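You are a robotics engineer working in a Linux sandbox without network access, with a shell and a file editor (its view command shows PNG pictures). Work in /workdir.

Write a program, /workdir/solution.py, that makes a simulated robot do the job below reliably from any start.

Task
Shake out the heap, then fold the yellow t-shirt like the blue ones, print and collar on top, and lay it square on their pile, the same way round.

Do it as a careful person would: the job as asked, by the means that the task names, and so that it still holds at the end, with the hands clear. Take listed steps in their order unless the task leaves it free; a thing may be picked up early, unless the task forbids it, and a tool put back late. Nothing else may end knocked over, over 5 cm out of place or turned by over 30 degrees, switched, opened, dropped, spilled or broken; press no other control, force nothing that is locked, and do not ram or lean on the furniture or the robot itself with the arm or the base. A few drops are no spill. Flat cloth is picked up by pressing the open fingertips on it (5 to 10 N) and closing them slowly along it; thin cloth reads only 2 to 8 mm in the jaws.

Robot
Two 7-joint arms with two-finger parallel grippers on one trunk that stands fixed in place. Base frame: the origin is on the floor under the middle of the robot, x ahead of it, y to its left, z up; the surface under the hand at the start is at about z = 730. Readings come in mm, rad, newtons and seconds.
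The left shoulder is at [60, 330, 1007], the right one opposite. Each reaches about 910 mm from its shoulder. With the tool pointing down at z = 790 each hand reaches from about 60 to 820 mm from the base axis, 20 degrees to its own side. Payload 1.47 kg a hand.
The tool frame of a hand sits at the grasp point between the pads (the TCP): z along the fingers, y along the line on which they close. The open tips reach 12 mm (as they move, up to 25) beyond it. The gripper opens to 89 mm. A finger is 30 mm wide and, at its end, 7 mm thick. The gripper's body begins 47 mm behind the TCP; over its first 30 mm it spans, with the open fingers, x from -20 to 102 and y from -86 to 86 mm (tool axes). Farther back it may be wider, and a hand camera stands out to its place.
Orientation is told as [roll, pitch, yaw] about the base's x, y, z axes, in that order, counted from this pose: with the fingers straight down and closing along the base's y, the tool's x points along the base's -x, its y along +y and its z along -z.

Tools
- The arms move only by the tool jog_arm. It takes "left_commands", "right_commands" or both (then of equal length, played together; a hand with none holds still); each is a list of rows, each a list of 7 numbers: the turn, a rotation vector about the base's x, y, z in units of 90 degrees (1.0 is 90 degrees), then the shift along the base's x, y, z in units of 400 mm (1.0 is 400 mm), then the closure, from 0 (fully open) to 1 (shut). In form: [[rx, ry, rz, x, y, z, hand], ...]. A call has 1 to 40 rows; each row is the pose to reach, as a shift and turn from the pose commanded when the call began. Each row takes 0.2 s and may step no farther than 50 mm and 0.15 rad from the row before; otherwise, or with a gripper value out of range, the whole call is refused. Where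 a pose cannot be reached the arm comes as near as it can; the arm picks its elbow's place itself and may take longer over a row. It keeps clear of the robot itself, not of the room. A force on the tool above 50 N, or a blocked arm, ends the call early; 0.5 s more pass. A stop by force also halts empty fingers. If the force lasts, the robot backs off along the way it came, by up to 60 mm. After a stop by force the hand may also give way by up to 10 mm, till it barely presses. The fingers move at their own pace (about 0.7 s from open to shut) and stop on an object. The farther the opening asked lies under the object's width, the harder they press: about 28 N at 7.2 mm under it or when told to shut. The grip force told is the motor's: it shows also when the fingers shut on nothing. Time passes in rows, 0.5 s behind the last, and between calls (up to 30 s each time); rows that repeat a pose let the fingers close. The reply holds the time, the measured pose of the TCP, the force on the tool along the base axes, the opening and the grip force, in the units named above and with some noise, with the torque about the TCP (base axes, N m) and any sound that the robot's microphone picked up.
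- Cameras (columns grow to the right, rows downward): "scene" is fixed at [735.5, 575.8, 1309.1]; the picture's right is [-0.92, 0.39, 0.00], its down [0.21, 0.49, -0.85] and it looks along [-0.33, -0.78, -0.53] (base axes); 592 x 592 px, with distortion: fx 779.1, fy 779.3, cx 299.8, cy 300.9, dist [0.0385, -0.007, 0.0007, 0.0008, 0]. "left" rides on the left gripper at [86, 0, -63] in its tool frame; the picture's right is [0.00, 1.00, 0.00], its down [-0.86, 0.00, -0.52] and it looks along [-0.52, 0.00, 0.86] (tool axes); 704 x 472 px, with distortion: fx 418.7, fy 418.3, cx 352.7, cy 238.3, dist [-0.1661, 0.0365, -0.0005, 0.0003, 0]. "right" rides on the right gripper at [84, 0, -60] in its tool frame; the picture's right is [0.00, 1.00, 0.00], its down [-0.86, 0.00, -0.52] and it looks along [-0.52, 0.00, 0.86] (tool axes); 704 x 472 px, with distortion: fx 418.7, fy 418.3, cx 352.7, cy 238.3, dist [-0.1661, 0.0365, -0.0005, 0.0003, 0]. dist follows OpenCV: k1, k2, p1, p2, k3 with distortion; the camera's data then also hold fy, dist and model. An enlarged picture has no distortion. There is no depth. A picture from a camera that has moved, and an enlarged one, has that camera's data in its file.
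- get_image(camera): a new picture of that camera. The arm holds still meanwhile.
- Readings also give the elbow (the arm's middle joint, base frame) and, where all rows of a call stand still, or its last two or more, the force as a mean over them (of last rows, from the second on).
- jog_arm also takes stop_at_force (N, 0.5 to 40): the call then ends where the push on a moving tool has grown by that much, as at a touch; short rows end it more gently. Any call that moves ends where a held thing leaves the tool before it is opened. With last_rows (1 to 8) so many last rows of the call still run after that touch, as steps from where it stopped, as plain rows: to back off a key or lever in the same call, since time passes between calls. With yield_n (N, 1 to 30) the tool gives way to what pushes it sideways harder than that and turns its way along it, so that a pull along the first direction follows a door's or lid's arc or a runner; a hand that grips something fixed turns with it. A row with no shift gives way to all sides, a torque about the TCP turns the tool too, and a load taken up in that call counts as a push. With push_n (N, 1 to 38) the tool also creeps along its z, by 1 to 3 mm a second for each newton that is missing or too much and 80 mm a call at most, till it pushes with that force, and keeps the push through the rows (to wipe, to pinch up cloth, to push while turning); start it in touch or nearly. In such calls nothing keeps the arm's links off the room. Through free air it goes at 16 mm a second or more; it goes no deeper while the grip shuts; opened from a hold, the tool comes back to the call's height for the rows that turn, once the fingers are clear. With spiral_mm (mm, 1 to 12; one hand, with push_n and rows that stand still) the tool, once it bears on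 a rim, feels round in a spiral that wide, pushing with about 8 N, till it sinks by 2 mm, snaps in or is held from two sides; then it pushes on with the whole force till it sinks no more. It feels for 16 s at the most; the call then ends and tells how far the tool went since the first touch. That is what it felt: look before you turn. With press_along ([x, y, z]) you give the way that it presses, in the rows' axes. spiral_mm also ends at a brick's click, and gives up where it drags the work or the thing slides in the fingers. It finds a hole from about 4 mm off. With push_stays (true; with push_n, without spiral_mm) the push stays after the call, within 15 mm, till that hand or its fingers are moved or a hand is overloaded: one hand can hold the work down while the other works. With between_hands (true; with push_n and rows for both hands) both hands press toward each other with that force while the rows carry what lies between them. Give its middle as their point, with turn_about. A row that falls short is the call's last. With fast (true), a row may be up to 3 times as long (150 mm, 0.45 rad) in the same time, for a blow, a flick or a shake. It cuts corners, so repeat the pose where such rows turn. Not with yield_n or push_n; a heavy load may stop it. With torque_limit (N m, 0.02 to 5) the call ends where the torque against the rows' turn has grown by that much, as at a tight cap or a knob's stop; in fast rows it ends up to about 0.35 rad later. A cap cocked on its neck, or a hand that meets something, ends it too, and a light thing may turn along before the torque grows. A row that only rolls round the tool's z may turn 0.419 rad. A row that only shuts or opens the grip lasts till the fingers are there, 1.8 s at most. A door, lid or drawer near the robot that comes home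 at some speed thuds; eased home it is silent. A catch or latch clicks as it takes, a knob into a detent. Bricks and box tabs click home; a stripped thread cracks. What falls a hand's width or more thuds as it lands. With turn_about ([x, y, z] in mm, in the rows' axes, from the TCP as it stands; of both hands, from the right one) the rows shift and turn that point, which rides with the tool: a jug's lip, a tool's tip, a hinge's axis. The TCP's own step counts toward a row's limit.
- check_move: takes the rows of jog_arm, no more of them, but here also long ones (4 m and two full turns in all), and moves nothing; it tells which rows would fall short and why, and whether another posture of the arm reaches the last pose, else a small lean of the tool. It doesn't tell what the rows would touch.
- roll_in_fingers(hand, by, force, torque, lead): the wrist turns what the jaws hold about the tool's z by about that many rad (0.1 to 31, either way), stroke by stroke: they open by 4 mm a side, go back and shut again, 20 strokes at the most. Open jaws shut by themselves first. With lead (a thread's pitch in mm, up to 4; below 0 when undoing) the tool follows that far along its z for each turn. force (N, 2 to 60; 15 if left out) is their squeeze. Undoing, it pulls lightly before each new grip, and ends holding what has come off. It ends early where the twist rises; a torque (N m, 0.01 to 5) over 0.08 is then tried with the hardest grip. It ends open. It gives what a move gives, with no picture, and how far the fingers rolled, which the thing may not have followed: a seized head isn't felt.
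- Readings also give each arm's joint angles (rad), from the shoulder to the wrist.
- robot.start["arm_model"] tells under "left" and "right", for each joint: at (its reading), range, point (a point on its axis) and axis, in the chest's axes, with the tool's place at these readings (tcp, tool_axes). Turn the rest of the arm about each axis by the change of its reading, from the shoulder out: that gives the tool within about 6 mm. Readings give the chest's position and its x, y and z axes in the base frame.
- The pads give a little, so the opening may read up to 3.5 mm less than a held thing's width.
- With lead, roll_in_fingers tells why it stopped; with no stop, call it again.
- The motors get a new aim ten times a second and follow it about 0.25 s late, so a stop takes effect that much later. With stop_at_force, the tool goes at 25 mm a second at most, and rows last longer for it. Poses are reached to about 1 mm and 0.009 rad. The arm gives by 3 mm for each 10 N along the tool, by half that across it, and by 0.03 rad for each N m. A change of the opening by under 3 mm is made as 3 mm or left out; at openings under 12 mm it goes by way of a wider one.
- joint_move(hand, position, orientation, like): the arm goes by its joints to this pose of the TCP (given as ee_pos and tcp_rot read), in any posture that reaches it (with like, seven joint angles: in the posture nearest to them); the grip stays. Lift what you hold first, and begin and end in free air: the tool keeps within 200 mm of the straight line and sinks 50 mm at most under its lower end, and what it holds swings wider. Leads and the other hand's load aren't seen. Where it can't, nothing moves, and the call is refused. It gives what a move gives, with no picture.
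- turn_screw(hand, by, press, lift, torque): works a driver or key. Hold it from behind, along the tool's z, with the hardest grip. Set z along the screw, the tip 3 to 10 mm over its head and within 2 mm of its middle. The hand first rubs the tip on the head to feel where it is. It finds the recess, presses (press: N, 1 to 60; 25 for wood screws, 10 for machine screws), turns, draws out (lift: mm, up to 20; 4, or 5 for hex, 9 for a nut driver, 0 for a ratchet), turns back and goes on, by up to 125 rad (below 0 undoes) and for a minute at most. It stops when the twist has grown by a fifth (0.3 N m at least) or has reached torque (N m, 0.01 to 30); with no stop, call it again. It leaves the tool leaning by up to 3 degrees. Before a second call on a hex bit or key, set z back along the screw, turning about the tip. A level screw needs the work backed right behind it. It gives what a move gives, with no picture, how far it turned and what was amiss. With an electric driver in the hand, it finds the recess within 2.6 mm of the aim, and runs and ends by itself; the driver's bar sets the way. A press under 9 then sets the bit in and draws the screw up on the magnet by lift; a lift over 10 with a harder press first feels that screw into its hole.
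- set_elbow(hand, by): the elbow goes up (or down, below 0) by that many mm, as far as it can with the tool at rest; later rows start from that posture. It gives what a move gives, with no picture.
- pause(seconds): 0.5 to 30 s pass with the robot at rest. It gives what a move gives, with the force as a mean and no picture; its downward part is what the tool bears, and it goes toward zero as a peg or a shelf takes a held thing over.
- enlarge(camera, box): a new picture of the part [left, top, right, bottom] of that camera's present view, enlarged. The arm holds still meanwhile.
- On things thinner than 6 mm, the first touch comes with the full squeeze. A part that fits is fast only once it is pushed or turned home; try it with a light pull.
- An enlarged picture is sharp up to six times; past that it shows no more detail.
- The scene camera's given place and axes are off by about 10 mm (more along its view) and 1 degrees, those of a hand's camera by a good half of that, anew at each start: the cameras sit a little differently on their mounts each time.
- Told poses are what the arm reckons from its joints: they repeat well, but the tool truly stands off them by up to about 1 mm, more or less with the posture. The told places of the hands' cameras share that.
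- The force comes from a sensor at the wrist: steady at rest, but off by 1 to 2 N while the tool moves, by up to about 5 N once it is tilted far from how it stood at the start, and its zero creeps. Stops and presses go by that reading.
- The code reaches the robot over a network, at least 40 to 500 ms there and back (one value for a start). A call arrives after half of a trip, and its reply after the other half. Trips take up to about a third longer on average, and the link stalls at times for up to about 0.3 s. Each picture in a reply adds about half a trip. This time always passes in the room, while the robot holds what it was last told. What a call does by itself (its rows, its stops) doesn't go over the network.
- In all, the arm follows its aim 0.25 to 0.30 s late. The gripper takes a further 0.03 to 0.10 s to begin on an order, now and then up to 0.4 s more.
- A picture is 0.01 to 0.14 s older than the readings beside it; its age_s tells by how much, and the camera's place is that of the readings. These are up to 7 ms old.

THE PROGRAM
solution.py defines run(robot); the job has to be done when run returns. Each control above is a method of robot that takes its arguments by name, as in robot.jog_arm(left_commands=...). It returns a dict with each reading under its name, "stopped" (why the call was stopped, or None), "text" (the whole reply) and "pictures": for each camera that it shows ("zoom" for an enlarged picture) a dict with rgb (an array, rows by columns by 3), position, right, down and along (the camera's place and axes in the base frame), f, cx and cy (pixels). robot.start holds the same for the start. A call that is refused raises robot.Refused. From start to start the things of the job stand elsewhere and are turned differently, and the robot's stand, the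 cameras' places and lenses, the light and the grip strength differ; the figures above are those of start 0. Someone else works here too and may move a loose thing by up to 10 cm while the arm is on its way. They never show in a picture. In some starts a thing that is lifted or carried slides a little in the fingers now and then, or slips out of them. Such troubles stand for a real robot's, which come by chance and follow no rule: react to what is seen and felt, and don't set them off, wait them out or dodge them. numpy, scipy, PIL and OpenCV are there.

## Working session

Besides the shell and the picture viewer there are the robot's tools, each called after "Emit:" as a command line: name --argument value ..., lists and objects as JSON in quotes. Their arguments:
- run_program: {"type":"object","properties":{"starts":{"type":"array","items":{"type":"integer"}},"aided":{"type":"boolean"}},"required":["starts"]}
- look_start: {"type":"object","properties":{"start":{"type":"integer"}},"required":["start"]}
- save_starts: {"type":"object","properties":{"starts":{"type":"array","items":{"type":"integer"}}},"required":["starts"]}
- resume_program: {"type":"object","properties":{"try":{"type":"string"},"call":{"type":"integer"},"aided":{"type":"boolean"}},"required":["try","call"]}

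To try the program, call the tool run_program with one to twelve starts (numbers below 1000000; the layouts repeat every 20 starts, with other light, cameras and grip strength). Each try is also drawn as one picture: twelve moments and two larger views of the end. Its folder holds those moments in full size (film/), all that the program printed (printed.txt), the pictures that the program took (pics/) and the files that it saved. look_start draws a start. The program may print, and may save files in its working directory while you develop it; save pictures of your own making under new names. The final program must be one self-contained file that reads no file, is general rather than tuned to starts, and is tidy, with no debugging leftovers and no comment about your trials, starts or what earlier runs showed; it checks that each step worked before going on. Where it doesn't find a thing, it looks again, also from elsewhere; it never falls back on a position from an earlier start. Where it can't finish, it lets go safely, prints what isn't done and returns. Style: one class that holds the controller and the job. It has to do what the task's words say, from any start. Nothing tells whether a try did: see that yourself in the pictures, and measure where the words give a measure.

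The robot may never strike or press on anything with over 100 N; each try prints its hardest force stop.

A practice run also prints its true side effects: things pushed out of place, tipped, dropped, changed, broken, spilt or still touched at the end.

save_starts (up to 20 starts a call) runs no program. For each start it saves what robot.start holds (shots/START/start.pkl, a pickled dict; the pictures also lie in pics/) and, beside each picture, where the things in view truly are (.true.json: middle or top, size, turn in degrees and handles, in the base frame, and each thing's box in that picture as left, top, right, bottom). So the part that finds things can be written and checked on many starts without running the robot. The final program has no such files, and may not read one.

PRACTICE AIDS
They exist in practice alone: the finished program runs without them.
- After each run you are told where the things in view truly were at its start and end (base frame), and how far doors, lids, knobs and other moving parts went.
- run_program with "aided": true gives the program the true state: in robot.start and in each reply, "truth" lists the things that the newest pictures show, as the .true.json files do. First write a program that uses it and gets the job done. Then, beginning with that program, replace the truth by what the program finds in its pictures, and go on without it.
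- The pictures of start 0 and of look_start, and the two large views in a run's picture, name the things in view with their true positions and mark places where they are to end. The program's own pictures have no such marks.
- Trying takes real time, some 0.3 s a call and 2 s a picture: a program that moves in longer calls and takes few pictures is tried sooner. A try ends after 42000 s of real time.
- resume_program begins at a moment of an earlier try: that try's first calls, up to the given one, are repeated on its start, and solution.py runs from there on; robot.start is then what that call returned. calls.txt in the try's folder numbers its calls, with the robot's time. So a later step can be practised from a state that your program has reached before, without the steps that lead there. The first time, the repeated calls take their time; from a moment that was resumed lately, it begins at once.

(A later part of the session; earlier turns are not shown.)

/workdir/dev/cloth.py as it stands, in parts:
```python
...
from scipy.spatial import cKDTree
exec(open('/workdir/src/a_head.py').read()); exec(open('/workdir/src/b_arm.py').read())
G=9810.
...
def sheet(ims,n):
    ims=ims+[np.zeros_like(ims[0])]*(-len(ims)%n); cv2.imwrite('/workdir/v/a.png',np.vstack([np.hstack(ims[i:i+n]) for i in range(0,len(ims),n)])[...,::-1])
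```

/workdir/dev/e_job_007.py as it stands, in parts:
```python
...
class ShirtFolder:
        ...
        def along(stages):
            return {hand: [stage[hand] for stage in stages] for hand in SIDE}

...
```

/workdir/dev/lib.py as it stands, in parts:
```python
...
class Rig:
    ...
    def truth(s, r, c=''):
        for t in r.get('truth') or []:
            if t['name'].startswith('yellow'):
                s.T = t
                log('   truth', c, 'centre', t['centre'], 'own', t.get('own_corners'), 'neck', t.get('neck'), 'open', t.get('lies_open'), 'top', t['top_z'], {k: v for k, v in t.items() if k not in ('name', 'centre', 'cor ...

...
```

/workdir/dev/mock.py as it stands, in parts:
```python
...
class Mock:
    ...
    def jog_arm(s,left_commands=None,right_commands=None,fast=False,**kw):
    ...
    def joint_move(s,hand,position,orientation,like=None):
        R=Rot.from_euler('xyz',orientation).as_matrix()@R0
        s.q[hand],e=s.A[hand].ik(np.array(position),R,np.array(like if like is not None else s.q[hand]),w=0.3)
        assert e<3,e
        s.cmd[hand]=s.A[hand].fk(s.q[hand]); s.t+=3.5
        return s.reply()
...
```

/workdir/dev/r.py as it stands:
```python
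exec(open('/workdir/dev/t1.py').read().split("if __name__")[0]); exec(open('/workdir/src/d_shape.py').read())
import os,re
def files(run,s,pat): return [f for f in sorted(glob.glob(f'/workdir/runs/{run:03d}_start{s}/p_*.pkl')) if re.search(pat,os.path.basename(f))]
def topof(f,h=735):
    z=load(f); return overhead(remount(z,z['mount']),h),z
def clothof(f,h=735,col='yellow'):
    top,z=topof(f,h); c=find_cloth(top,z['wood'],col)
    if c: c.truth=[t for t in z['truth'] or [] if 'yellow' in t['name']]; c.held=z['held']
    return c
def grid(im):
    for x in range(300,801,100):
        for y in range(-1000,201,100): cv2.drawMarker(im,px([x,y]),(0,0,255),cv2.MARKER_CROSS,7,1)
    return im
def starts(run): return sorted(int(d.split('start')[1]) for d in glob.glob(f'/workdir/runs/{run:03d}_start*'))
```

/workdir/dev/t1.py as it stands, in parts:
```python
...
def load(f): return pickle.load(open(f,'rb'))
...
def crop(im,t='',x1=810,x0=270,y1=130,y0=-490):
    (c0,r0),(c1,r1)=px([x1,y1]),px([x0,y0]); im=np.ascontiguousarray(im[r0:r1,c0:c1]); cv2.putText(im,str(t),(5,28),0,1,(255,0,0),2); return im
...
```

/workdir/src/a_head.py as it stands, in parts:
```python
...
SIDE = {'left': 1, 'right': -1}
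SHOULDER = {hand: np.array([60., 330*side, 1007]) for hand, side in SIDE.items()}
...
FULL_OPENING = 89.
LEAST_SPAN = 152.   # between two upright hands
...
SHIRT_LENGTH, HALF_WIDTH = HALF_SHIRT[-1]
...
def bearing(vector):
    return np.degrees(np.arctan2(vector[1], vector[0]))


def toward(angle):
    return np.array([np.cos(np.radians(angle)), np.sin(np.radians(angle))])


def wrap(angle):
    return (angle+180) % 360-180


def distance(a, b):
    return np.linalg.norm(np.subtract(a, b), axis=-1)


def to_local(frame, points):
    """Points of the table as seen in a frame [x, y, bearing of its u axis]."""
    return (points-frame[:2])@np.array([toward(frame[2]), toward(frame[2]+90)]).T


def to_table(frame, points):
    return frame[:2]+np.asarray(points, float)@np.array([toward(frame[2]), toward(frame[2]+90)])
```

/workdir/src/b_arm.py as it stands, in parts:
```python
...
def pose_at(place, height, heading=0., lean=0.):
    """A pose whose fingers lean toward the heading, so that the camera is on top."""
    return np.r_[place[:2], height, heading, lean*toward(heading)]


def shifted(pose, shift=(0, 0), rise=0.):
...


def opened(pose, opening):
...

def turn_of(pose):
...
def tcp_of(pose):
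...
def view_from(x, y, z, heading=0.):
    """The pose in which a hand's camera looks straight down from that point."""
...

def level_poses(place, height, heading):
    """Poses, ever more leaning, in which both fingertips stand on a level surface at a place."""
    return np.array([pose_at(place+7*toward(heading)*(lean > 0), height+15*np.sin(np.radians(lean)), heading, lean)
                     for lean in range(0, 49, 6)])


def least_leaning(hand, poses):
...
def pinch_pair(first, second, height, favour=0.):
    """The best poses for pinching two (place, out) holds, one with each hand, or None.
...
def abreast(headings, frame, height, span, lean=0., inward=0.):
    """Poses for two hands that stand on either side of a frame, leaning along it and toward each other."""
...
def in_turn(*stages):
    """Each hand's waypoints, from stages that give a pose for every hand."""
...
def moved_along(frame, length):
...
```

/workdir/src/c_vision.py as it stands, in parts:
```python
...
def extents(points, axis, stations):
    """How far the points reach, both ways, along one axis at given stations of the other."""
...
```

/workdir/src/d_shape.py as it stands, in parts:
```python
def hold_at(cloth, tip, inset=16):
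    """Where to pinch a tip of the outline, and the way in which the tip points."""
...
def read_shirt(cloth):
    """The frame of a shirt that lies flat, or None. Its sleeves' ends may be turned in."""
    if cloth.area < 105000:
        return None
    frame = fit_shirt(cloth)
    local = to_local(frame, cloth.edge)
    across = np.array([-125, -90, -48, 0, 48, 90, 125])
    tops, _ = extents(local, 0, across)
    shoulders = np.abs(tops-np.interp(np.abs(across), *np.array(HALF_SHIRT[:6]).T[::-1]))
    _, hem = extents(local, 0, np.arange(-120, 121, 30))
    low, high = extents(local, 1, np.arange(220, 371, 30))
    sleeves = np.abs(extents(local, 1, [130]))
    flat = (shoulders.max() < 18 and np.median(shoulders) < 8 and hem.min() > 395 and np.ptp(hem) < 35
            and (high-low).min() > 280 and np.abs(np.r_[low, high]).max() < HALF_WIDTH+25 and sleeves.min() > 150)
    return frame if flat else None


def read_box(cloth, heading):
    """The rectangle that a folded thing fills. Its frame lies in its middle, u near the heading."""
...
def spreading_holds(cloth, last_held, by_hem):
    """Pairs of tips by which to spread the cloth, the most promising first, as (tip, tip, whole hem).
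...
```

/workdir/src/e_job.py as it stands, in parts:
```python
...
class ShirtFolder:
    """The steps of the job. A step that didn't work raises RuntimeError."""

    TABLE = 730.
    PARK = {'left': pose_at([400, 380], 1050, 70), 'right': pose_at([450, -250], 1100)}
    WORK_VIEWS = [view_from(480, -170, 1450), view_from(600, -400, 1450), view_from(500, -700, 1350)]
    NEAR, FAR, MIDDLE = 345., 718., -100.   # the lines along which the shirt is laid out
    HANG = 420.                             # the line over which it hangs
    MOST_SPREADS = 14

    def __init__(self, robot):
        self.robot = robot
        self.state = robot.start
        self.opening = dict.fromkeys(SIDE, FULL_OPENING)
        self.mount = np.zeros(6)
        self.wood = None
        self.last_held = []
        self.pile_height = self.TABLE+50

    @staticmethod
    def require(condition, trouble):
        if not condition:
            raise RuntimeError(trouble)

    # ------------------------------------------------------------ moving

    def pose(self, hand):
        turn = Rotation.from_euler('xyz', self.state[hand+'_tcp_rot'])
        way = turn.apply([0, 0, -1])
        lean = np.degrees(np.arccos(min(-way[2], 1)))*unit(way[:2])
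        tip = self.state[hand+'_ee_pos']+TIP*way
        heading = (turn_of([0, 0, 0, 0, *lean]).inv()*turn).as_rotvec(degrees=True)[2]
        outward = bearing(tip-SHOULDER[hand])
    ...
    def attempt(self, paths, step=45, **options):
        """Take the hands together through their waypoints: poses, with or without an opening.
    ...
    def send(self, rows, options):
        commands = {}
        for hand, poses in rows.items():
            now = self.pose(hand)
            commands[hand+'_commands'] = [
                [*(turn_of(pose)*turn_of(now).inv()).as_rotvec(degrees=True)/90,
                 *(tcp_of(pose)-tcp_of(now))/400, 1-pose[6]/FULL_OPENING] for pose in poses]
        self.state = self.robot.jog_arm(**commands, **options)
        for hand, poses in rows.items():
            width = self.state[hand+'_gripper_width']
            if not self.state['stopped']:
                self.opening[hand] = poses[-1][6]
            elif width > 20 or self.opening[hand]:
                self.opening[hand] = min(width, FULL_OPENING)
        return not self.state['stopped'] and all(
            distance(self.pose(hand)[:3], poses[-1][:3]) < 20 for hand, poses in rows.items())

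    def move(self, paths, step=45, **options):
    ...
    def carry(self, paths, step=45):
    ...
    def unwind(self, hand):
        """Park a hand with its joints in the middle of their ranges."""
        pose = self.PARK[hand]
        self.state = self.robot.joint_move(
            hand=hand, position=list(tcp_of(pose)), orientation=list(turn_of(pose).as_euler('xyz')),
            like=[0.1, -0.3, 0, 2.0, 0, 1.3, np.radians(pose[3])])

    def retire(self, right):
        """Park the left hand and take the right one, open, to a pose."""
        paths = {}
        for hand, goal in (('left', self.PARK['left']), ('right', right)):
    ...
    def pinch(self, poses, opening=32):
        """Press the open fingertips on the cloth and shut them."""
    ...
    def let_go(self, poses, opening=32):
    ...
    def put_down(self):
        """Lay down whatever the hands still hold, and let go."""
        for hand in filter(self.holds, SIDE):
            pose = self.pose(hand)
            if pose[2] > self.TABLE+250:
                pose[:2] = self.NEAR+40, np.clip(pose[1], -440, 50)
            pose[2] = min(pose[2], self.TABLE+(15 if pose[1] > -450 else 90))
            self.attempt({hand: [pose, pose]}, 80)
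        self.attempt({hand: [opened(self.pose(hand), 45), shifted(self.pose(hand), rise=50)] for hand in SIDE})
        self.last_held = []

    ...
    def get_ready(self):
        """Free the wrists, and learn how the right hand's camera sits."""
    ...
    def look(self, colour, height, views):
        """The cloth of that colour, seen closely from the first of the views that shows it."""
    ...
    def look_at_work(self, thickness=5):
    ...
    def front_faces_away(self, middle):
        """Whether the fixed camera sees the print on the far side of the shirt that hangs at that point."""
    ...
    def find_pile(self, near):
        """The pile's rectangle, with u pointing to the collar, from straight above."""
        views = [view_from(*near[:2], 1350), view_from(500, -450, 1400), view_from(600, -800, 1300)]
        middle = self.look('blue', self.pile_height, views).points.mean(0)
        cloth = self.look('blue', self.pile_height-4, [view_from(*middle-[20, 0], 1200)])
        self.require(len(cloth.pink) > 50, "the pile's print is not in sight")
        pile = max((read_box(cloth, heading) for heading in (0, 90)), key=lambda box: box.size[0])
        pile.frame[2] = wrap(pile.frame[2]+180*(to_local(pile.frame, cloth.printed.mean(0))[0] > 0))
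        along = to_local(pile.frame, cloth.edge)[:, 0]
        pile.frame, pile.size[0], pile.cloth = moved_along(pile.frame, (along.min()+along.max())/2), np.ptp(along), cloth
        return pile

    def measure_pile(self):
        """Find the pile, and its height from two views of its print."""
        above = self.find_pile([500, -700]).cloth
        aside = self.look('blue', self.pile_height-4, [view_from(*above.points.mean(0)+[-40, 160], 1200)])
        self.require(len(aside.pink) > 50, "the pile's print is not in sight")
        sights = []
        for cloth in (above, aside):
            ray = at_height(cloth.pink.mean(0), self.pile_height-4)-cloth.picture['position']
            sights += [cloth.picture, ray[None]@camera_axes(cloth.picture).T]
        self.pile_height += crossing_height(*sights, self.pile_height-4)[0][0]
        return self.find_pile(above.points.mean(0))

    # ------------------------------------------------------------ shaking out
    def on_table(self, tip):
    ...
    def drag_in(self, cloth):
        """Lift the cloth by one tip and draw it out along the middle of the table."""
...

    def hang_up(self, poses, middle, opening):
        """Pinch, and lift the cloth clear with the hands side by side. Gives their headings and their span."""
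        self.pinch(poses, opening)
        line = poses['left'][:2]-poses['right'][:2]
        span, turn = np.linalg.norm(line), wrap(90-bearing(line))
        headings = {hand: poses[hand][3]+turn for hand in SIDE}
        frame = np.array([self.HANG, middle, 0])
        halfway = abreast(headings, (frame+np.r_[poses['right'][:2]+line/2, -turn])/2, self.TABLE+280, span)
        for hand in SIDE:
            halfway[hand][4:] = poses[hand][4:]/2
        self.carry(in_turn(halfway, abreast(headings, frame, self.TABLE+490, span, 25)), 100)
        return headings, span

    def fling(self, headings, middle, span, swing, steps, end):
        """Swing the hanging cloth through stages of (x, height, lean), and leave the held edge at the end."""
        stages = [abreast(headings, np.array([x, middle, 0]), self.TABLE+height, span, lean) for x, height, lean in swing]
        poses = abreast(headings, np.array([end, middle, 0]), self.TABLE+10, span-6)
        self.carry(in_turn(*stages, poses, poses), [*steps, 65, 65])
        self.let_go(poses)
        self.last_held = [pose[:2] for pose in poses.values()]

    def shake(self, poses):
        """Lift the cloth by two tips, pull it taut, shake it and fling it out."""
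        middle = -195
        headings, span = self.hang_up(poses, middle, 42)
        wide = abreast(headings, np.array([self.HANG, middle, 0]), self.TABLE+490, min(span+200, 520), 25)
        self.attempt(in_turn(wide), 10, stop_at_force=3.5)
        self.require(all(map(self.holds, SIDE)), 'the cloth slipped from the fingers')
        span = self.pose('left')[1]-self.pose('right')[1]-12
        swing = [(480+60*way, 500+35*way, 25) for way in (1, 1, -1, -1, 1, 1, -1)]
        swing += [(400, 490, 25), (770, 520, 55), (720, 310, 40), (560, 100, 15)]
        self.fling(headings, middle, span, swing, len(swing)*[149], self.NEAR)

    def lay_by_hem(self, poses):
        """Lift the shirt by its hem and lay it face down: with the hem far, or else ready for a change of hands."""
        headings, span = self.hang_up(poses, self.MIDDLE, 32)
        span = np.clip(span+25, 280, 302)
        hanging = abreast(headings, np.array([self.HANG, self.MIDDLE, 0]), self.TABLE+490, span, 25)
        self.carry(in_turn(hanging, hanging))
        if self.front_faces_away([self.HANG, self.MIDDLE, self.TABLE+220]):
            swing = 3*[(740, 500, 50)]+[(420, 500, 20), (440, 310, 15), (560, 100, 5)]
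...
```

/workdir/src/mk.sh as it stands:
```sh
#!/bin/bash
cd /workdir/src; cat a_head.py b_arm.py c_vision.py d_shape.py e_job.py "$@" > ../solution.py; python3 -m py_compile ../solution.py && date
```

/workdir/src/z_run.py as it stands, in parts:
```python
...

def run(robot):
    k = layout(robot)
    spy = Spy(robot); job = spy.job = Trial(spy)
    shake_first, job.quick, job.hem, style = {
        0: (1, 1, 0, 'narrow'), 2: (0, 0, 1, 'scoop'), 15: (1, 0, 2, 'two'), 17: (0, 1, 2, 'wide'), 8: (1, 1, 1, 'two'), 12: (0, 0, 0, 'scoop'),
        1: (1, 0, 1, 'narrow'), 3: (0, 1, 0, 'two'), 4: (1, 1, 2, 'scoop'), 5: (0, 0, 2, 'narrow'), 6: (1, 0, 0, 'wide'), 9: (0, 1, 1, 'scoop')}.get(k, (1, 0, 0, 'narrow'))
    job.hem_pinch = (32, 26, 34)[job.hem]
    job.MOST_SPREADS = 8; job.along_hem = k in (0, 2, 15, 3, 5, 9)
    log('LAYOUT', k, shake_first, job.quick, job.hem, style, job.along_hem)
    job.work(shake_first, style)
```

View /workdir/v/a.png

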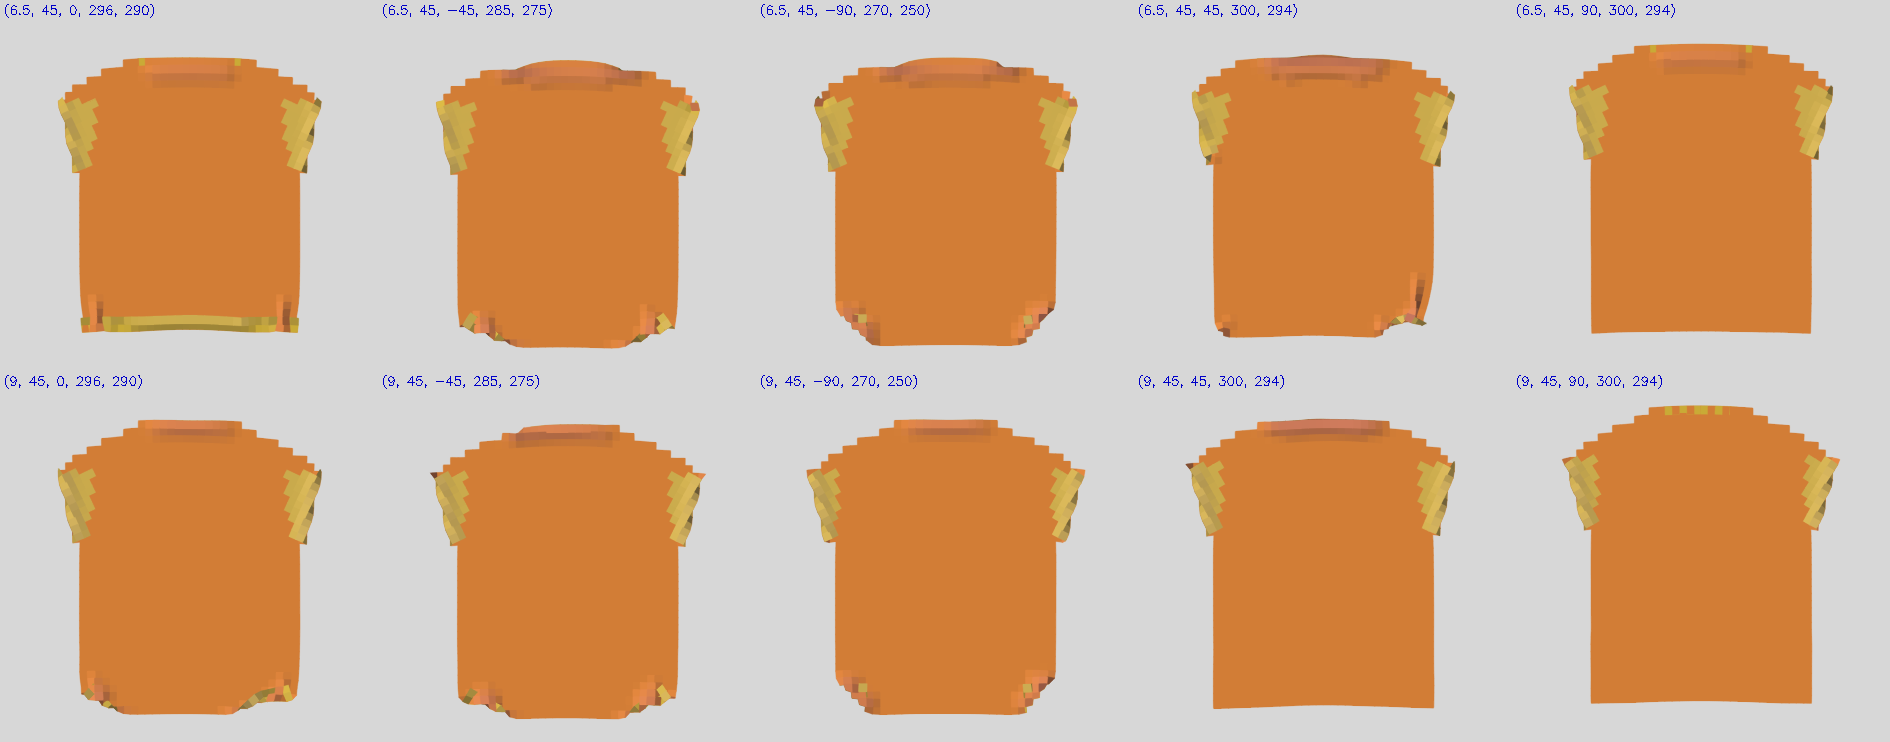

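```bash
cd /workdir/src && python3 - <<'E'
s=open('d_shape.py').read()
s=s.replace("""    flat = (shoulders.max() < 18 and np.median(shoulders) < 8 and hem.min() > 395 and np.ptp(hem) < 35
            and (high-low).min() > 280 and np.abs(np.r_[low, high]).max() < HALF_WIDTH+25 and sleeves.min() > 150)""",
"""    flat = (shoulders.max() < 22 and hem.min() > 378 and np.ptp(hem) < 38 and sleeves.min() > 170
            and (high-low).min() > 280 and np.abs(np.r_[low, high]).max() < HALF_WIDTH+22)""")
open('d_shape.py','w').write(s)

s=open('b_arm.py').read()
s=s.replace('''def level_poses(''','''def within_twist(stage):
    """The hands' poses, with their headings cut back to what the wrists can turn."""
    outward = {hand: bearing(pose[:2]-SHOULDER[hand][:2]) for hand, pose in stage.items()}
    return {hand: np.r_[pose[:3], np.clip(pose[3], outward[hand]-148, outward[hand]+148), pose[4:]]
            for hand, pose in stage.items()}


def level_poses(''')
open('b_arm.py','w').write(s)

s=open('e_job.py').read()
a=s.index('    TABLE = 730.'); b=s.index('    @staticmethod')
s=s[:a]+'''    TABLE = 730.
    PARK = {'left': pose_at([400, 380], 1050, 70), 'right': pose_at([450, -250], 1100)}
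    WORK_VIEWS = [view_from(520, -170, 1450), view_from(600, -400, 1450), view_from(500, -700, 1350)]
    HANG = 420.                             # the line over which the shirt hangs
    SHAKEN = np.array([345., -195, 0])      # where a shake leaves the held edge, and the way the cloth lies
    LAID = np.array([355., -100, -8])       # the same for the hem of the shirt that is to be folded
    MOST_SPREADS, MOST_FOLDS = 18, 3

    def __init__(self, robot):
        self.robot = robot
        self.state = robot.start
        self.opening = dict.fromkeys(SIDE, FULL_OPENING)
        self.mount = np.zeros(6)
        self.wood = None
        self.pile_height = self.TABLE+50
        self.pile = None                    # its rectangle, as last seen
        self.home = None                    # its first frame, while it is away from there
        self.last_held = []
        self.moves = []                     # how the cloth has been spread so far
        self.left_to_do = 'shaking out, folding and stacking the shirt'

'''+s[b:]
s=s.replace("""        self.state = self.robot.jog_arm(**commands, **options)
""","""        try:
            self.state = self.robot.jog_arm(**commands, **options)
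        except self.robot.Refused:
            return False
""")
s=s.replace("""        self.state = self.robot.joint_move(
            hand=hand, position=list(tcp_of(pose)), orientation=list(turn_of(pose).as_euler('xyz')),
            like=[0.1, -0.3, 0, 2.0, 0, 1.3, np.radians(pose[3])])
""","""        try:
            self.state = self.robot.joint_move(
                hand=hand, position=list(tcp_of(pose)), orientation=list(turn_of(pose).as_euler('xyz')),
                like=[0.1, -0.3, 0, 2.0, 0, 1.3, np.radians(pose[3])])
        except self.robot.Refused:
            self.attempt({hand: [pose, pose]}, 100)
""")
s=s.replace("self.NEAR+40, np.clip(pose[1], -440, 50)","self.HANG-35, np.clip(pose[1], -440, 50)")
s=s.replace("""            pose[2] = min(pose[2], self.TABLE+(15 if pose[1] > -450 else 90))""","""            pose[2] = min(pose[2], self.TABLE+(15 if pose[1] > -450 and self.home is None else 90))""")
s=s.replace("""        return self.find_pile(above.points.mean(0))
""","""        self.pile = self.find_pile(above.points.mean(0))
""")
a=s.index('    def hang_up')
s=s[:a]+'''    def hang_up(self, poses, middle, opening):
        """Pinch, and lift the cloth clear with the hands side by side. Gives their headings and their span."""
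        self.pinch(poses, opening)
        line = poses['left'][:2]-poses['right'][:2]
        span, turn = max(np.linalg.norm(line), LEAST_SPAN), wrap(90-bearing(line))
        headings = {hand: poses[hand][3]+turn for hand in SIDE}
        frame = np.array([self.HANG, middle, 0])
        halfway = abreast(headings, (frame+np.r_[poses['right'][:2]+line/2, -turn])/2, self.TABLE+280, span)
        for hand in SIDE:
            halfway[hand][4:] = poses[hand][4:]/2
        self.carry(in_turn(halfway, abreast(headings, frame, self.TABLE+490, span, 25)), 100)
        return headings, span

    def fling(self, headings, span, end, lead_in):
        """Swing the hanging cloth out, and draw it back over the table till the held edge is at the end frame.

        The lead-in comes first, as stages of (way ahead of the end, height, lean).
        """
        swing = lead_in+[(425, 520, 55), (375, 310, 40), (215, 100, 15)]
        stages = [abreast(headings, moved_along(end, ahead), self.TABLE+height, span, lean) for ahead, height, lean in swing]
        stages += 2*[abreast(headings, end, self.TABLE+10, span-6)]
        stages = [within_twist(stage) for stage in stages]
        self.carry(in_turn(*stages), len(swing)*[149]+[65, 65])
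        self.let_go(stages[-1])
        self.last_held = [pose[:2] for pose in stages[-1].values()]

    def shake(self, poses):
        """Lift the cloth by two tips, pull it taut, shake it and fling it out."""
        middle = self.SHAKEN[1]
        headings, span = self.hang_up(poses, middle, 42)
        wide = abreast(headings, np.array([self.HANG, middle, 0]), self.TABLE+490, min(span+200, 520), 25)
        self.attempt(in_turn(wide), 10, stop_at_force=3.5)
        self.require(all(map(self.holds, SIDE)), 'the cloth slipped from the fingers')
        span = max(self.pose('left')[1]-self.pose('right')[1]-12, LEAST_SPAN)
        shaking = [(135+60*way, 500+35*way, 25) for way in (1, 1, -1, -1, 1, 1, -1)]
        self.fling(headings, span, self.SHAKEN, shaking+[(55, 490, 25)])
        return 'shaken'

    def lay_by_hem(self, poses, cloth):
        """Lift the shirt by its hem and lay it face up: with the collar far, or else ready for a change of hands.

        The wrists turn the pinched corners to point away from the shirt as it will lie, or the hem would roll up.
        """
        line = poses['left'][:2]-poses['right'][:2]
        body_ahead = (cloth.points.mean(0)-poses['right'][:2])@toward(bearing(line)-90) > 0
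        headings, span = self.hang_up(poses, self.LAID[1], 32)
        span = np.clip(span+22, 280, 302)
        hanging = np.array([self.HANG, self.LAID[1], 0])
        self.carry(in_turn(*2*[abreast(headings, hanging, self.TABLE+490, span, 25)]))
        if self.moves[-1] == 'turned' or self.front_faces_away([*hanging[:2], self.TABLE+220]):
            headings = {hand: headings[hand]+90*side*(not body_ahead) for hand, side in SIDE.items()}
            self.fling(headings, span, self.LAID, 3*[(55, 490, 25)])
            return 'laid'
        headings = {hand: headings[hand]-90*side*body_ahead for hand, side in SIDE.items()}
        stages = []
        for y, height, turn in ((-200, 470, 30), (-300, 400, 60), (-140, 170, 75), (0, 10, 80), (0, 10, 80)):
            stages.append(within_twist(abreast(headings, np.array([520, y, turn]), self.TABLE+height, span-6)))
        self.carry(in_turn(*stages), 80)
        self.let_go(stages[-1])
        self.last_held = [pose[:2] for pose in stages[-1].values()]
        return 'turned'

    def open_further(self, cloth):
        """Make the move that promises most toward a flat shirt, and tell which it was."""
        recent = self.moves[-3:]
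        stuck = len(recent) == 3 and set(recent) <= {'laid', 'turned'} and recent.count('laid') > 1+('turned' in recent)
        choices = spreading_holds(cloth, self.last_held, recent[-1:] in (['laid'], ['turned']))
        for a, b, whole_hem in choices[recent.count('failed')//2:][:5]:
            whole_hem = whole_hem and 'shaken' in self.moves and not stuck
            body_beyond = (cloth.points.mean(0)-b)@toward(bearing(a-b)-90) > 0
            if body_beyond != (len(cloth.printed) > 60):
                a, b = b, a
            holds = [hold_at(cloth, tip, 16 if whole_hem else 24) for tip in (a, b)]
            poses = self.on_table(a) and self.on_table(b) and pinch_pair(*holds, self.TABLE, 200*whole_hem)
            if poses:
                return self.lay_by_hem(poses, cloth) if whole_hem else self.shake(poses)
        self.drag_in(cloth)
        return 'dragged'

    def lay_flat(self):
        """Shake the shirt out till it lies flat and face up, with its collar far. Gives the cloth and its frame."""
        while True:
            cloth = self.look_at_work()
            frame = read_shirt(cloth)
            if (frame is not None and len(cloth.printed) > 60 and abs(wrap(frame[2]-180-self.LAID[2])) < 14
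                    and distance(to_table(frame, [SHIRT_LENGTH, 0]), self.LAID[:2]) < 60):
                return cloth, frame
            self.require(len(self.moves) < self.MOST_SPREADS, "the shirt doesn't come to lie flat")
            try:
                self.moves.append(self.open_further(cloth))
            except RuntimeError:
                self.moves.append('failed')
                self.put_down()

    # ------------------------------------------------------------ folding

    LIFT = (105, 100, 10)
    NARROWER = (2, 14)
    SWEEP = 0
    GRIP = 40
    BACK = 20

    def fold_side(self, frame, side, shoulder, hem):
        """Raise the crease between two places till the side hangs free, and lay it back with the side underneath."""
        heading, outward = wrap(frame[2]-180), side*toward(frame[2]+90)
        poses = {hand: least_leaning(hand, level_poses(to_table(frame, place), self.TABLE, heading)[2:])
                 for hand, place in (('right', shoulder), ('left', hem))}
        self.pinch(poses)
        height, inward, stretch = self.LIFT
        apart = {hand: -side*stretch/2*toward(heading) for hand, side in SIDE.items()}
        self.carry({hand: [shifted(pose, apart[hand]-inward*outward, height)] for hand, pose in poses.items()}, 40)
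        ends = {hand: shifted(pose, apart[hand]-16*outward, 10) for hand, pose in poses.items()}
        self.carry(in_turn(ends, ends), 30)
        swept = {hand: shifted(pose, self.SWEEP*outward, 6) for hand, pose in ends.items()}
        self.move({hand: [opened(ends[hand], 28), swept[hand], shifted(swept[hand], rise=40), shifted(swept[hand], rise=80)]
                   for hand in SIDE})

    def fold_sides(self, cloth, frame):
        """Fold both sides under, each with its sleeve; toward the hem a little farther."""
        local = to_local(frame, cloth.edge)
        low, high = np.median(extents(local, 1, [340, 355, 370]), axis=1)
        shoulders, waist = self.pile.size[1]-np.array(self.NARROWER)
        for side in (-1, 1):
            across = side*shoulders/2, (low+high)/2+side*waist/2*(high-low)/(2*HALF_WIDTH)
            top, bottom = extents(local, 0, across)
            creases = [top[0]+20, across[0]], [bottom[1]-26, across[1]]
            self.fold_side(frame, side, *creases)
            cloth = self.look_at_work(8)
            self.require(cloth.area > 55000 and (side*to_local(frame, cloth.edge)[:, 1]).max() < shoulders/2+30,
                         "a side didn't fold under")
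        strip = read_box(cloth, wrap(frame[2]-180))
        self.require(strip.size[0] > 365 and abs(strip.size[1]-self.pile.size[1]) < 30 and strip.sticking_out < 22,
                     "the sides aren't folded straight")
        return cloth, strip

    # ------------------------------------------------------------ stacking

    def slide_board(self, start, goal):
        """Slide the board under the pile from one frame to another, with two fingertips on its edge."""
        side = np.sign(start[1]-goal[1])
        ways = [distance(start[:2], goal[:2])*toward(frame[2]-90*side) for frame in (start, goal)]
        course = CubicHermiteSpline([0, 1], [start[:2], goal[:2]], ways)
        path = []
        for part, gap in [(0, 60)]+[(part, 34) for part in np.linspace(0, 1, 9)]:
            behind = bearing(course(part, 1))+180*side
            place = course(part)+(self.pile.size[1]/2+gap)*toward(behind)
            path.append(least_leaning('right', level_poses(place, self.TABLE-3, behind)))
        self.move({'right': [opened(shifted(path[0], rise=170), 70)]+2*[shifted(path[0], rise=80)]}, 100)
        self.attempt({'right': [shifted(path[0], rise=3)]}, 20, stop_at_force=8)
        if self.pose('right')[2] < path[0][2]+9:
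            away = shifted(path[-1], 20*toward(goal[2]+90*side), 5)
            self.move({'right': [*path, path[-1], away, shifted(away, rise=90)]}, [10, 10]+10*[20]+[45])

    def fetch_pile(self, cloth):
        """Bring the pile, on its board, beside the cloth, where both hands reach it."""
        self.pile = self.find_pile(self.pile.frame)
        self.home = self.pile.frame
        turn = np.clip(-self.home[2]/2, 0, 12)
        beside = cloth.edge[cloth.edge[:, 0] < 600, 1].min()
        goal = np.array([450, beside-self.pile.size[1]/2-45-1.7*turn, turn])
        for _ in range(3):
            self.slide_board(self.pile.frame, goal)
            self.pile = self.find_pile(goal)
            if self.pile.frame[1] > goal[1]-50:
                return
        raise RuntimeError("the pile's board doesn't slide")

    def return_pile(self, colour):
        """Slide the board back to where it stood. The colour is that of the shirt on top."""
        for _ in range(3):
            self.slide_board(self.pile.frame, self.home)
            top = self.look(colour, self.pile_height+5, [view_from(*self.home[:2]+[0, 100], 1350), *self.WORK_VIEWS])
            self.pile.frame = read_box(top, self.home[2]).frame
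            if abs(self.pile.frame[1]-self.home[1]) < 35:
                self.home = None
                return
        raise RuntimeError("the pile's board isn't back in its place")

    def lay_on_pile(self, grip, height, width, offset=(0, 0)):
        """Lift the shirt by its middle, so that it hangs folded in half, and draw it onto the pile, collar first."""
        headings, span = {hand: 90*side for hand, side in SIDE.items()}, np.clip(width-50, 112, 140)
        self.pinch(abreast(headings, grip, height+3, span, 0, 12), self.GRIP)
        length = self.pile.size[0]

        def over(frame, along, above, lean):
            return abreast(headings, moved_along(frame, along), self.pile_height+above, span+4, lean, 12)

        pile = np.r_[to_table(self.pile.frame, offset), self.pile.frame[2]]
        self.carry(in_turn(over(grip, 0, 80, 0), over(grip, 0, length+30, 20)), 40)
        self.carry(in_turn(*3*[over(pile, length/2+15, length+30, 35)]), 40)
        end = over(pile, self.BACK-length/2, 14, 0)
        self.carry(in_turn(over(pile, length/2+10, length-25, 35), end, end), 30)
        self.let_go(end, 30)

    def fold_onto_pile(self, cloth, strip):
        local = to_local(strip.frame, cloth.edge)
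        middle = local[:, 0].max()-self.pile.size[0]-8
        low, high = np.median(extents(local, 1, middle+np.array([-15, 0, 15])), axis=1)
        self.lay_on_pile(np.r_[to_table(strip.frame, [middle, (low+high)/2]), strip.frame[2]], self.TABLE, high-low)

    def inspect(self):
        """The folded shirt's rectangle, whether it is neat, and by how much its edges miss the pile's."""
        frame = self.pile.frame
        cloth = self.look('yellow', self.pile_height+10, [view_from(*frame[:2]-[20, 0], 1300), *self.WORK_VIEWS])
        packet = read_box(cloth, frame[2])
        return packet

    def work(self):
        self.get_ready()
        self.measure_pile()
        cloth, strip = self.fold_sides(*self.lay_flat())
        self.fetch_pile(cloth)
        cloth = self.look_at_work(8)
        self.fold_onto_pile(cloth, read_box(cloth, strip.frame[2]))
        self.inspect()
        self.return_pile('yellow')
'''
open('e_job.py','w').write(s)
E
cat x_dry.py | head -22; python3 -c "
import pickle; d=pickle.load(open('/workdir/shots/0/start.pkl','rb')); print(d['arm_model']['left']['range'])"
```

```text
WOOD = np.array([170., 150, 110])
def synth(poly):
    top = np.full(MAP_SHAPE+(3,), WOOD, np.uint8)
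    cv2.fillPoly(top, [np.int32(((MAP_CORNER-poly)/PIXEL)[:, ::-1].round())], (190, 150, 40))
    return find_cloth(top, WOOD, 'yellow')
def stages(frame, w=90, h=80):
    one = np.array([(8,0),(0,48),(30,w),(437,h)]+[(u,-v) for u,v in HALF_SHIRT[:0:-1]], float)
    strip = np.array([(8,0),(0,48),(30,w),(437,h),(437,-h),(30,-w),(0,-48)], float)
    pack = np.array([(8,0),(0,48),(20,w),(224,w),(224,-w),(20,-w),(0,-48)], float)
    return [synth(to_table(frame, p)) for p in (SHIRT, one, strip, pack)]
class Dry(ShirtFolder):
    TABLE = 730.+RAISE
    def holds(self, hand): return True
    def look_at_work(self, thickness=5):
        self.retire(self.WORK_VIEWS[0]); return self.seq.pop(0)
    def low(self, name, *a):
        self.TABLE = 730.
        try: return getattr(ShirtFolder, name)(self, *a)
        finally: self.TABLE = 730.+RAISE
    def judge(self, frame): self.retire(view_from(*frame[:2], 1250))
    def slide_board(self, *a):
[[-3.05433, 3.05433], [-2.02458, 2.05949], [-3.05433, 3.05433], [-0.05236, 3.15905], [-3.05433, 3.05433], [-1.65806, 3.10669], [-3.05433, 3.05433]]
```

```bash
cd /workdir/src && python3 - <<'E'
s=open('e_job.py').read()
a=s.index('    def fold_onto_pile')
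s=s[:a]+'''    def inspect(self):
        """The rectangle of the shirt on the pile, with whether it is neat and how far its edges miss the pile's."""
        pile = self.pile
        cloth = self.look('yellow', self.pile_height+10, [view_from(*pile.frame[:2]-[20, 0], 1300), *self.WORK_VIEWS])
        packet = read_box(cloth, pile.frame[2])
        corners = np.array([[1, 1], [1, -1], [-1, 1], [-1, -1]])/2
        packet.miss = np.abs(to_local(pile.frame, to_table(packet.frame, corners*packet.size))-corners*pile.size).max()
        packet.neat = (np.abs(packet.size-pile.size-4).max() < 22 and packet.sticking_out < 14 and packet.fill > 0.87
                       and len(cloth.pink) > 0.7*len(pile.cloth.pink)
                       and distance(to_local(packet.frame, cloth.pink.mean(0)), pile.emblem) < 30)
        return packet

    def stack(self, cloth, strip):
        """Fold the strip in half onto the pile, and lay it anew while it isn't square with it."""
        self.fetch_pile(cloth)
        cloth = self.look_at_work(8)
        strip = read_box(cloth, strip.frame[2])
        local = to_local(strip.frame, cloth.edge)
        middle = local[:, 0].max()-self.pile.size[0]-8
        low, high = np.median(extents(local, 1, middle+np.array([-15, 0, 15])), axis=1)
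        self.require(140 < high-low < 220, 'the folded sides have come open')
        self.lay_on_pile(np.r_[to_table(strip.frame, [middle, (low+high)/2]), strip.frame[2]], self.TABLE, high-low)
        packet = self.inspect()
        offset = np.zeros(2)
        for _ in range(2):
            if packet.neat and 19 < packet.miss < 50:
                offset -= 0.7*to_local(self.pile.frame, packet.frame[:2])
                self.lay_on_pile(moved_along(packet.frame, 18-packet.size[0]/2), self.pile_height, packet.size[1]-10, offset)
                packet = self.inspect()
        self.require(packet.neat and packet.miss < 22, "the shirt doesn't lie neat and square on the pile")

    def clear_pile(self):
        """Lift the shirt off the pile and its board, and slide them back."""
        cloth = self.look_at_work(25)
        if np.abs(to_local(self.pile.frame, cloth.points)).max(1).min() < 130:
            place = cloth.points[distance(cloth.points, cloth.points.mean(0)).argmin()]
            down = least_leaning('right', level_poses(place, self.TABLE, 0))
            self.move({'right': [opened(shifted(down, rise=200), 44)]+2*[shifted(down, rise=105)]}, 100)
            self.attempt({'right': [down]}, 20, stop_at_force=5)
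            down = self.pose('right')
            self.carry({'right': [opened(down, 22), opened(down, 0), shifted(down, rise=20)]})
            high, end = pose_at(place, self.TABLE+520), pose_at([520, -20], self.TABLE+60)
            self.carry({'right': [high, pose_at([520, -100], self.TABLE+520), end, end]}, 80)
            self.let_go({'right': end})
        self.last_held = []
        self.pile = self.find_pile(self.pile.frame)
        self.return_pile('blue')

    # ------------------------------------------------------------ the whole job

    def fold_and_stack(self):
        """Shake, fold and stack; a fold that goes wrong is shaken out and begun anew."""
        for folds in range(1, self.MOST_FOLDS+1):
            self.left_to_do = 'shaking out, folding and stacking the shirt'
            flat = self.lay_flat()
            try:
                self.left_to_do = 'folding the shirt and stacking it neatly'
                return self.stack(*self.fold_sides(*flat))
            except RuntimeError:
                if folds == self.MOST_FOLDS or len(self.moves) > self.MOST_SPREADS-3:
                    raise
            self.put_down()
            if self.home is not None:
                self.clear_pile()

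    def give_up(self, trouble):
        print(f'Not done: {self.left_to_do}, because {trouble}.')
        self.put_down()
        try:
            if self.home is not None:
                self.slide_board(self.pile.frame, self.home)
            self.retire(self.PARK['right'])
        except RuntimeError as more:
            print(f'Not done: tidying up, because {more}.')

    def run(self):
        try:
            self.get_ready()
            self.measure_pile()
            self.fold_and_stack()
            self.left_to_do = 'putting the pile back in its place'
            self.return_pile('yellow')
            self.retire(self.PARK['right'])
        except RuntimeError as trouble:
            self.give_up(trouble)
'''
s=s.replace("""        pile.frame, pile.size[0], pile.cloth = moved_along(pile.frame, (along.min()+along.max())/2), np.ptp(along), cloth
""","""        pile.frame, pile.size[0] = moved_along(pile.frame, (along.min()+along.max())/2), np.ptp(along)
        pile.cloth, pile.emblem = cloth, to_local(pile.frame, cloth.pink.mean(0))
""")
open('e_job.py','w').write(s)
open('z_run.py','w').write('''

def run(robot):
    ShirtFolder(robot).run()
''')
E
cd ../dev; cat > h9.py <<'E'
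exec(open('/workdir/dev/r.py').read())
ims=[]
for s in (3,5,8):
    f=[f for f in files(13,s,'zoom_find_pile')][-1]; c=clothof(f,779,'blue'); b=read_box(c,0); al=to_local(b.frame,c.edge)[:,0]; b.frame=moved_along(b.frame,(al.min()+al.max())/2)
    print(s,'blue',b.size,np.ptp(al),b.fill,b.sticking_out,len(c.pink),to_local(b.frame,c.pink.mean(0)),b.frame,[t for t in load(f)['truth'] if 'blue' in t['name'] or 'pile' in t['name']][:1])
    ims.append(crop(c.top,'',600,300,b.frame[1]+150,b.frame[1]-150))
    f=[f for f in files(13,s,'zoom_judge') if load(f)['position'][1]<300][0]; c=clothof(f,792); y=read_box(c,b.frame[2])
    print(s,'yellow',y.size,np.ptp(to_local(y.frame,c.edge),axis=0),y.fill,y.sticking_out,len(c.pink),to_local(y.frame,c.pink.mean(0)),y.frame,c.truth[0]['corners'])
    ims.append(crop(c.top,'',600,300,b.frame[1]+150,b.frame[1]-150))
sheet(ims,6,'a',1.2)
E
sed -i "1s|.*|exec(open('/workdir/dev/r.py').read()); exec(open('/workdir/src/b_arm.py').read())|" h9.py; python3 h9.py
```

```text
3 blue [207.4 175.9] 216.652179731527 0.9907829422608405 7.9469878061134125 1193 [-33.  35.] [ 447.3 -367.    10.2] [{'name': 'folded blue t-shirt', 'centre': [449.0, -369.0, 772.0], 'size': [189.0, 229.0, 21.0], 'yaw': -80.0, 'tilt': 0, 'foot_top_z': [761.0, 782.0]}]
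3 yellow [208.  196.6] [218.7 202.1] 0.9386240887910868 7.281383569307806 959 [-31.9  43.5] [ 436.4 -374.5   11.9] [[328.0, -315.0, 800.0], [357.0, -466.0, 797.0], [542.0, -453.0, 783.0], [525.0, -269.0, 786.0]]
5 blue [205.2 174.1] 214.06834767349977 0.9898035259271141 8.096262288738828 1187 [-32.6  34.7] [ 446.6 -343.3   13.6] [{'name': 'folded blue t-shirt', 'centre': [449.0, -341.0, 772.0], 'size': [189.0, 229.0, 21.0], 'yaw': -77.0, 'tilt': 0, 'foot_top_z': [761.0, 782.0]}]
5 yellow [202.2 181.4] [233.5 189.1] 0.9858478947313111 25.11523468221209 881 [-18.   34.3] [ 419.6 -353.    15.9] [[324.0, -289.0, 800.0], [339.0, -449.0, 803.0], [540.0, -399.0, 786.0], [501.0, -228.0, 791.0]]
8 blue [205.4 174.8] 214.6018929153588 0.9897575185960892 7.976079206104345 1206 [-32.2  34.9] [ 444.3 -337.4    1.7] [{'name': 'folded blue t-shirt', 'centre': [447.0, -339.0, 772.0], 'size': [189.0, 229.0, 21.0], 'yaw': -89.0, 'tilt': 0, 'foot_top_z': [761.0, 782.0]}]
8 yellow [212.7 206.5] [233.5 219.3] 0.9473576536200694 13.071658140048768 702 [-13.3  10.5] [ 433.6 -329.2    2.6] [[345.0, -253.0, 792.0], [338.0, -431.0, 785.0], [546.0, -413.0, 784.0], [524.0, -216.0, 764.0]]
```

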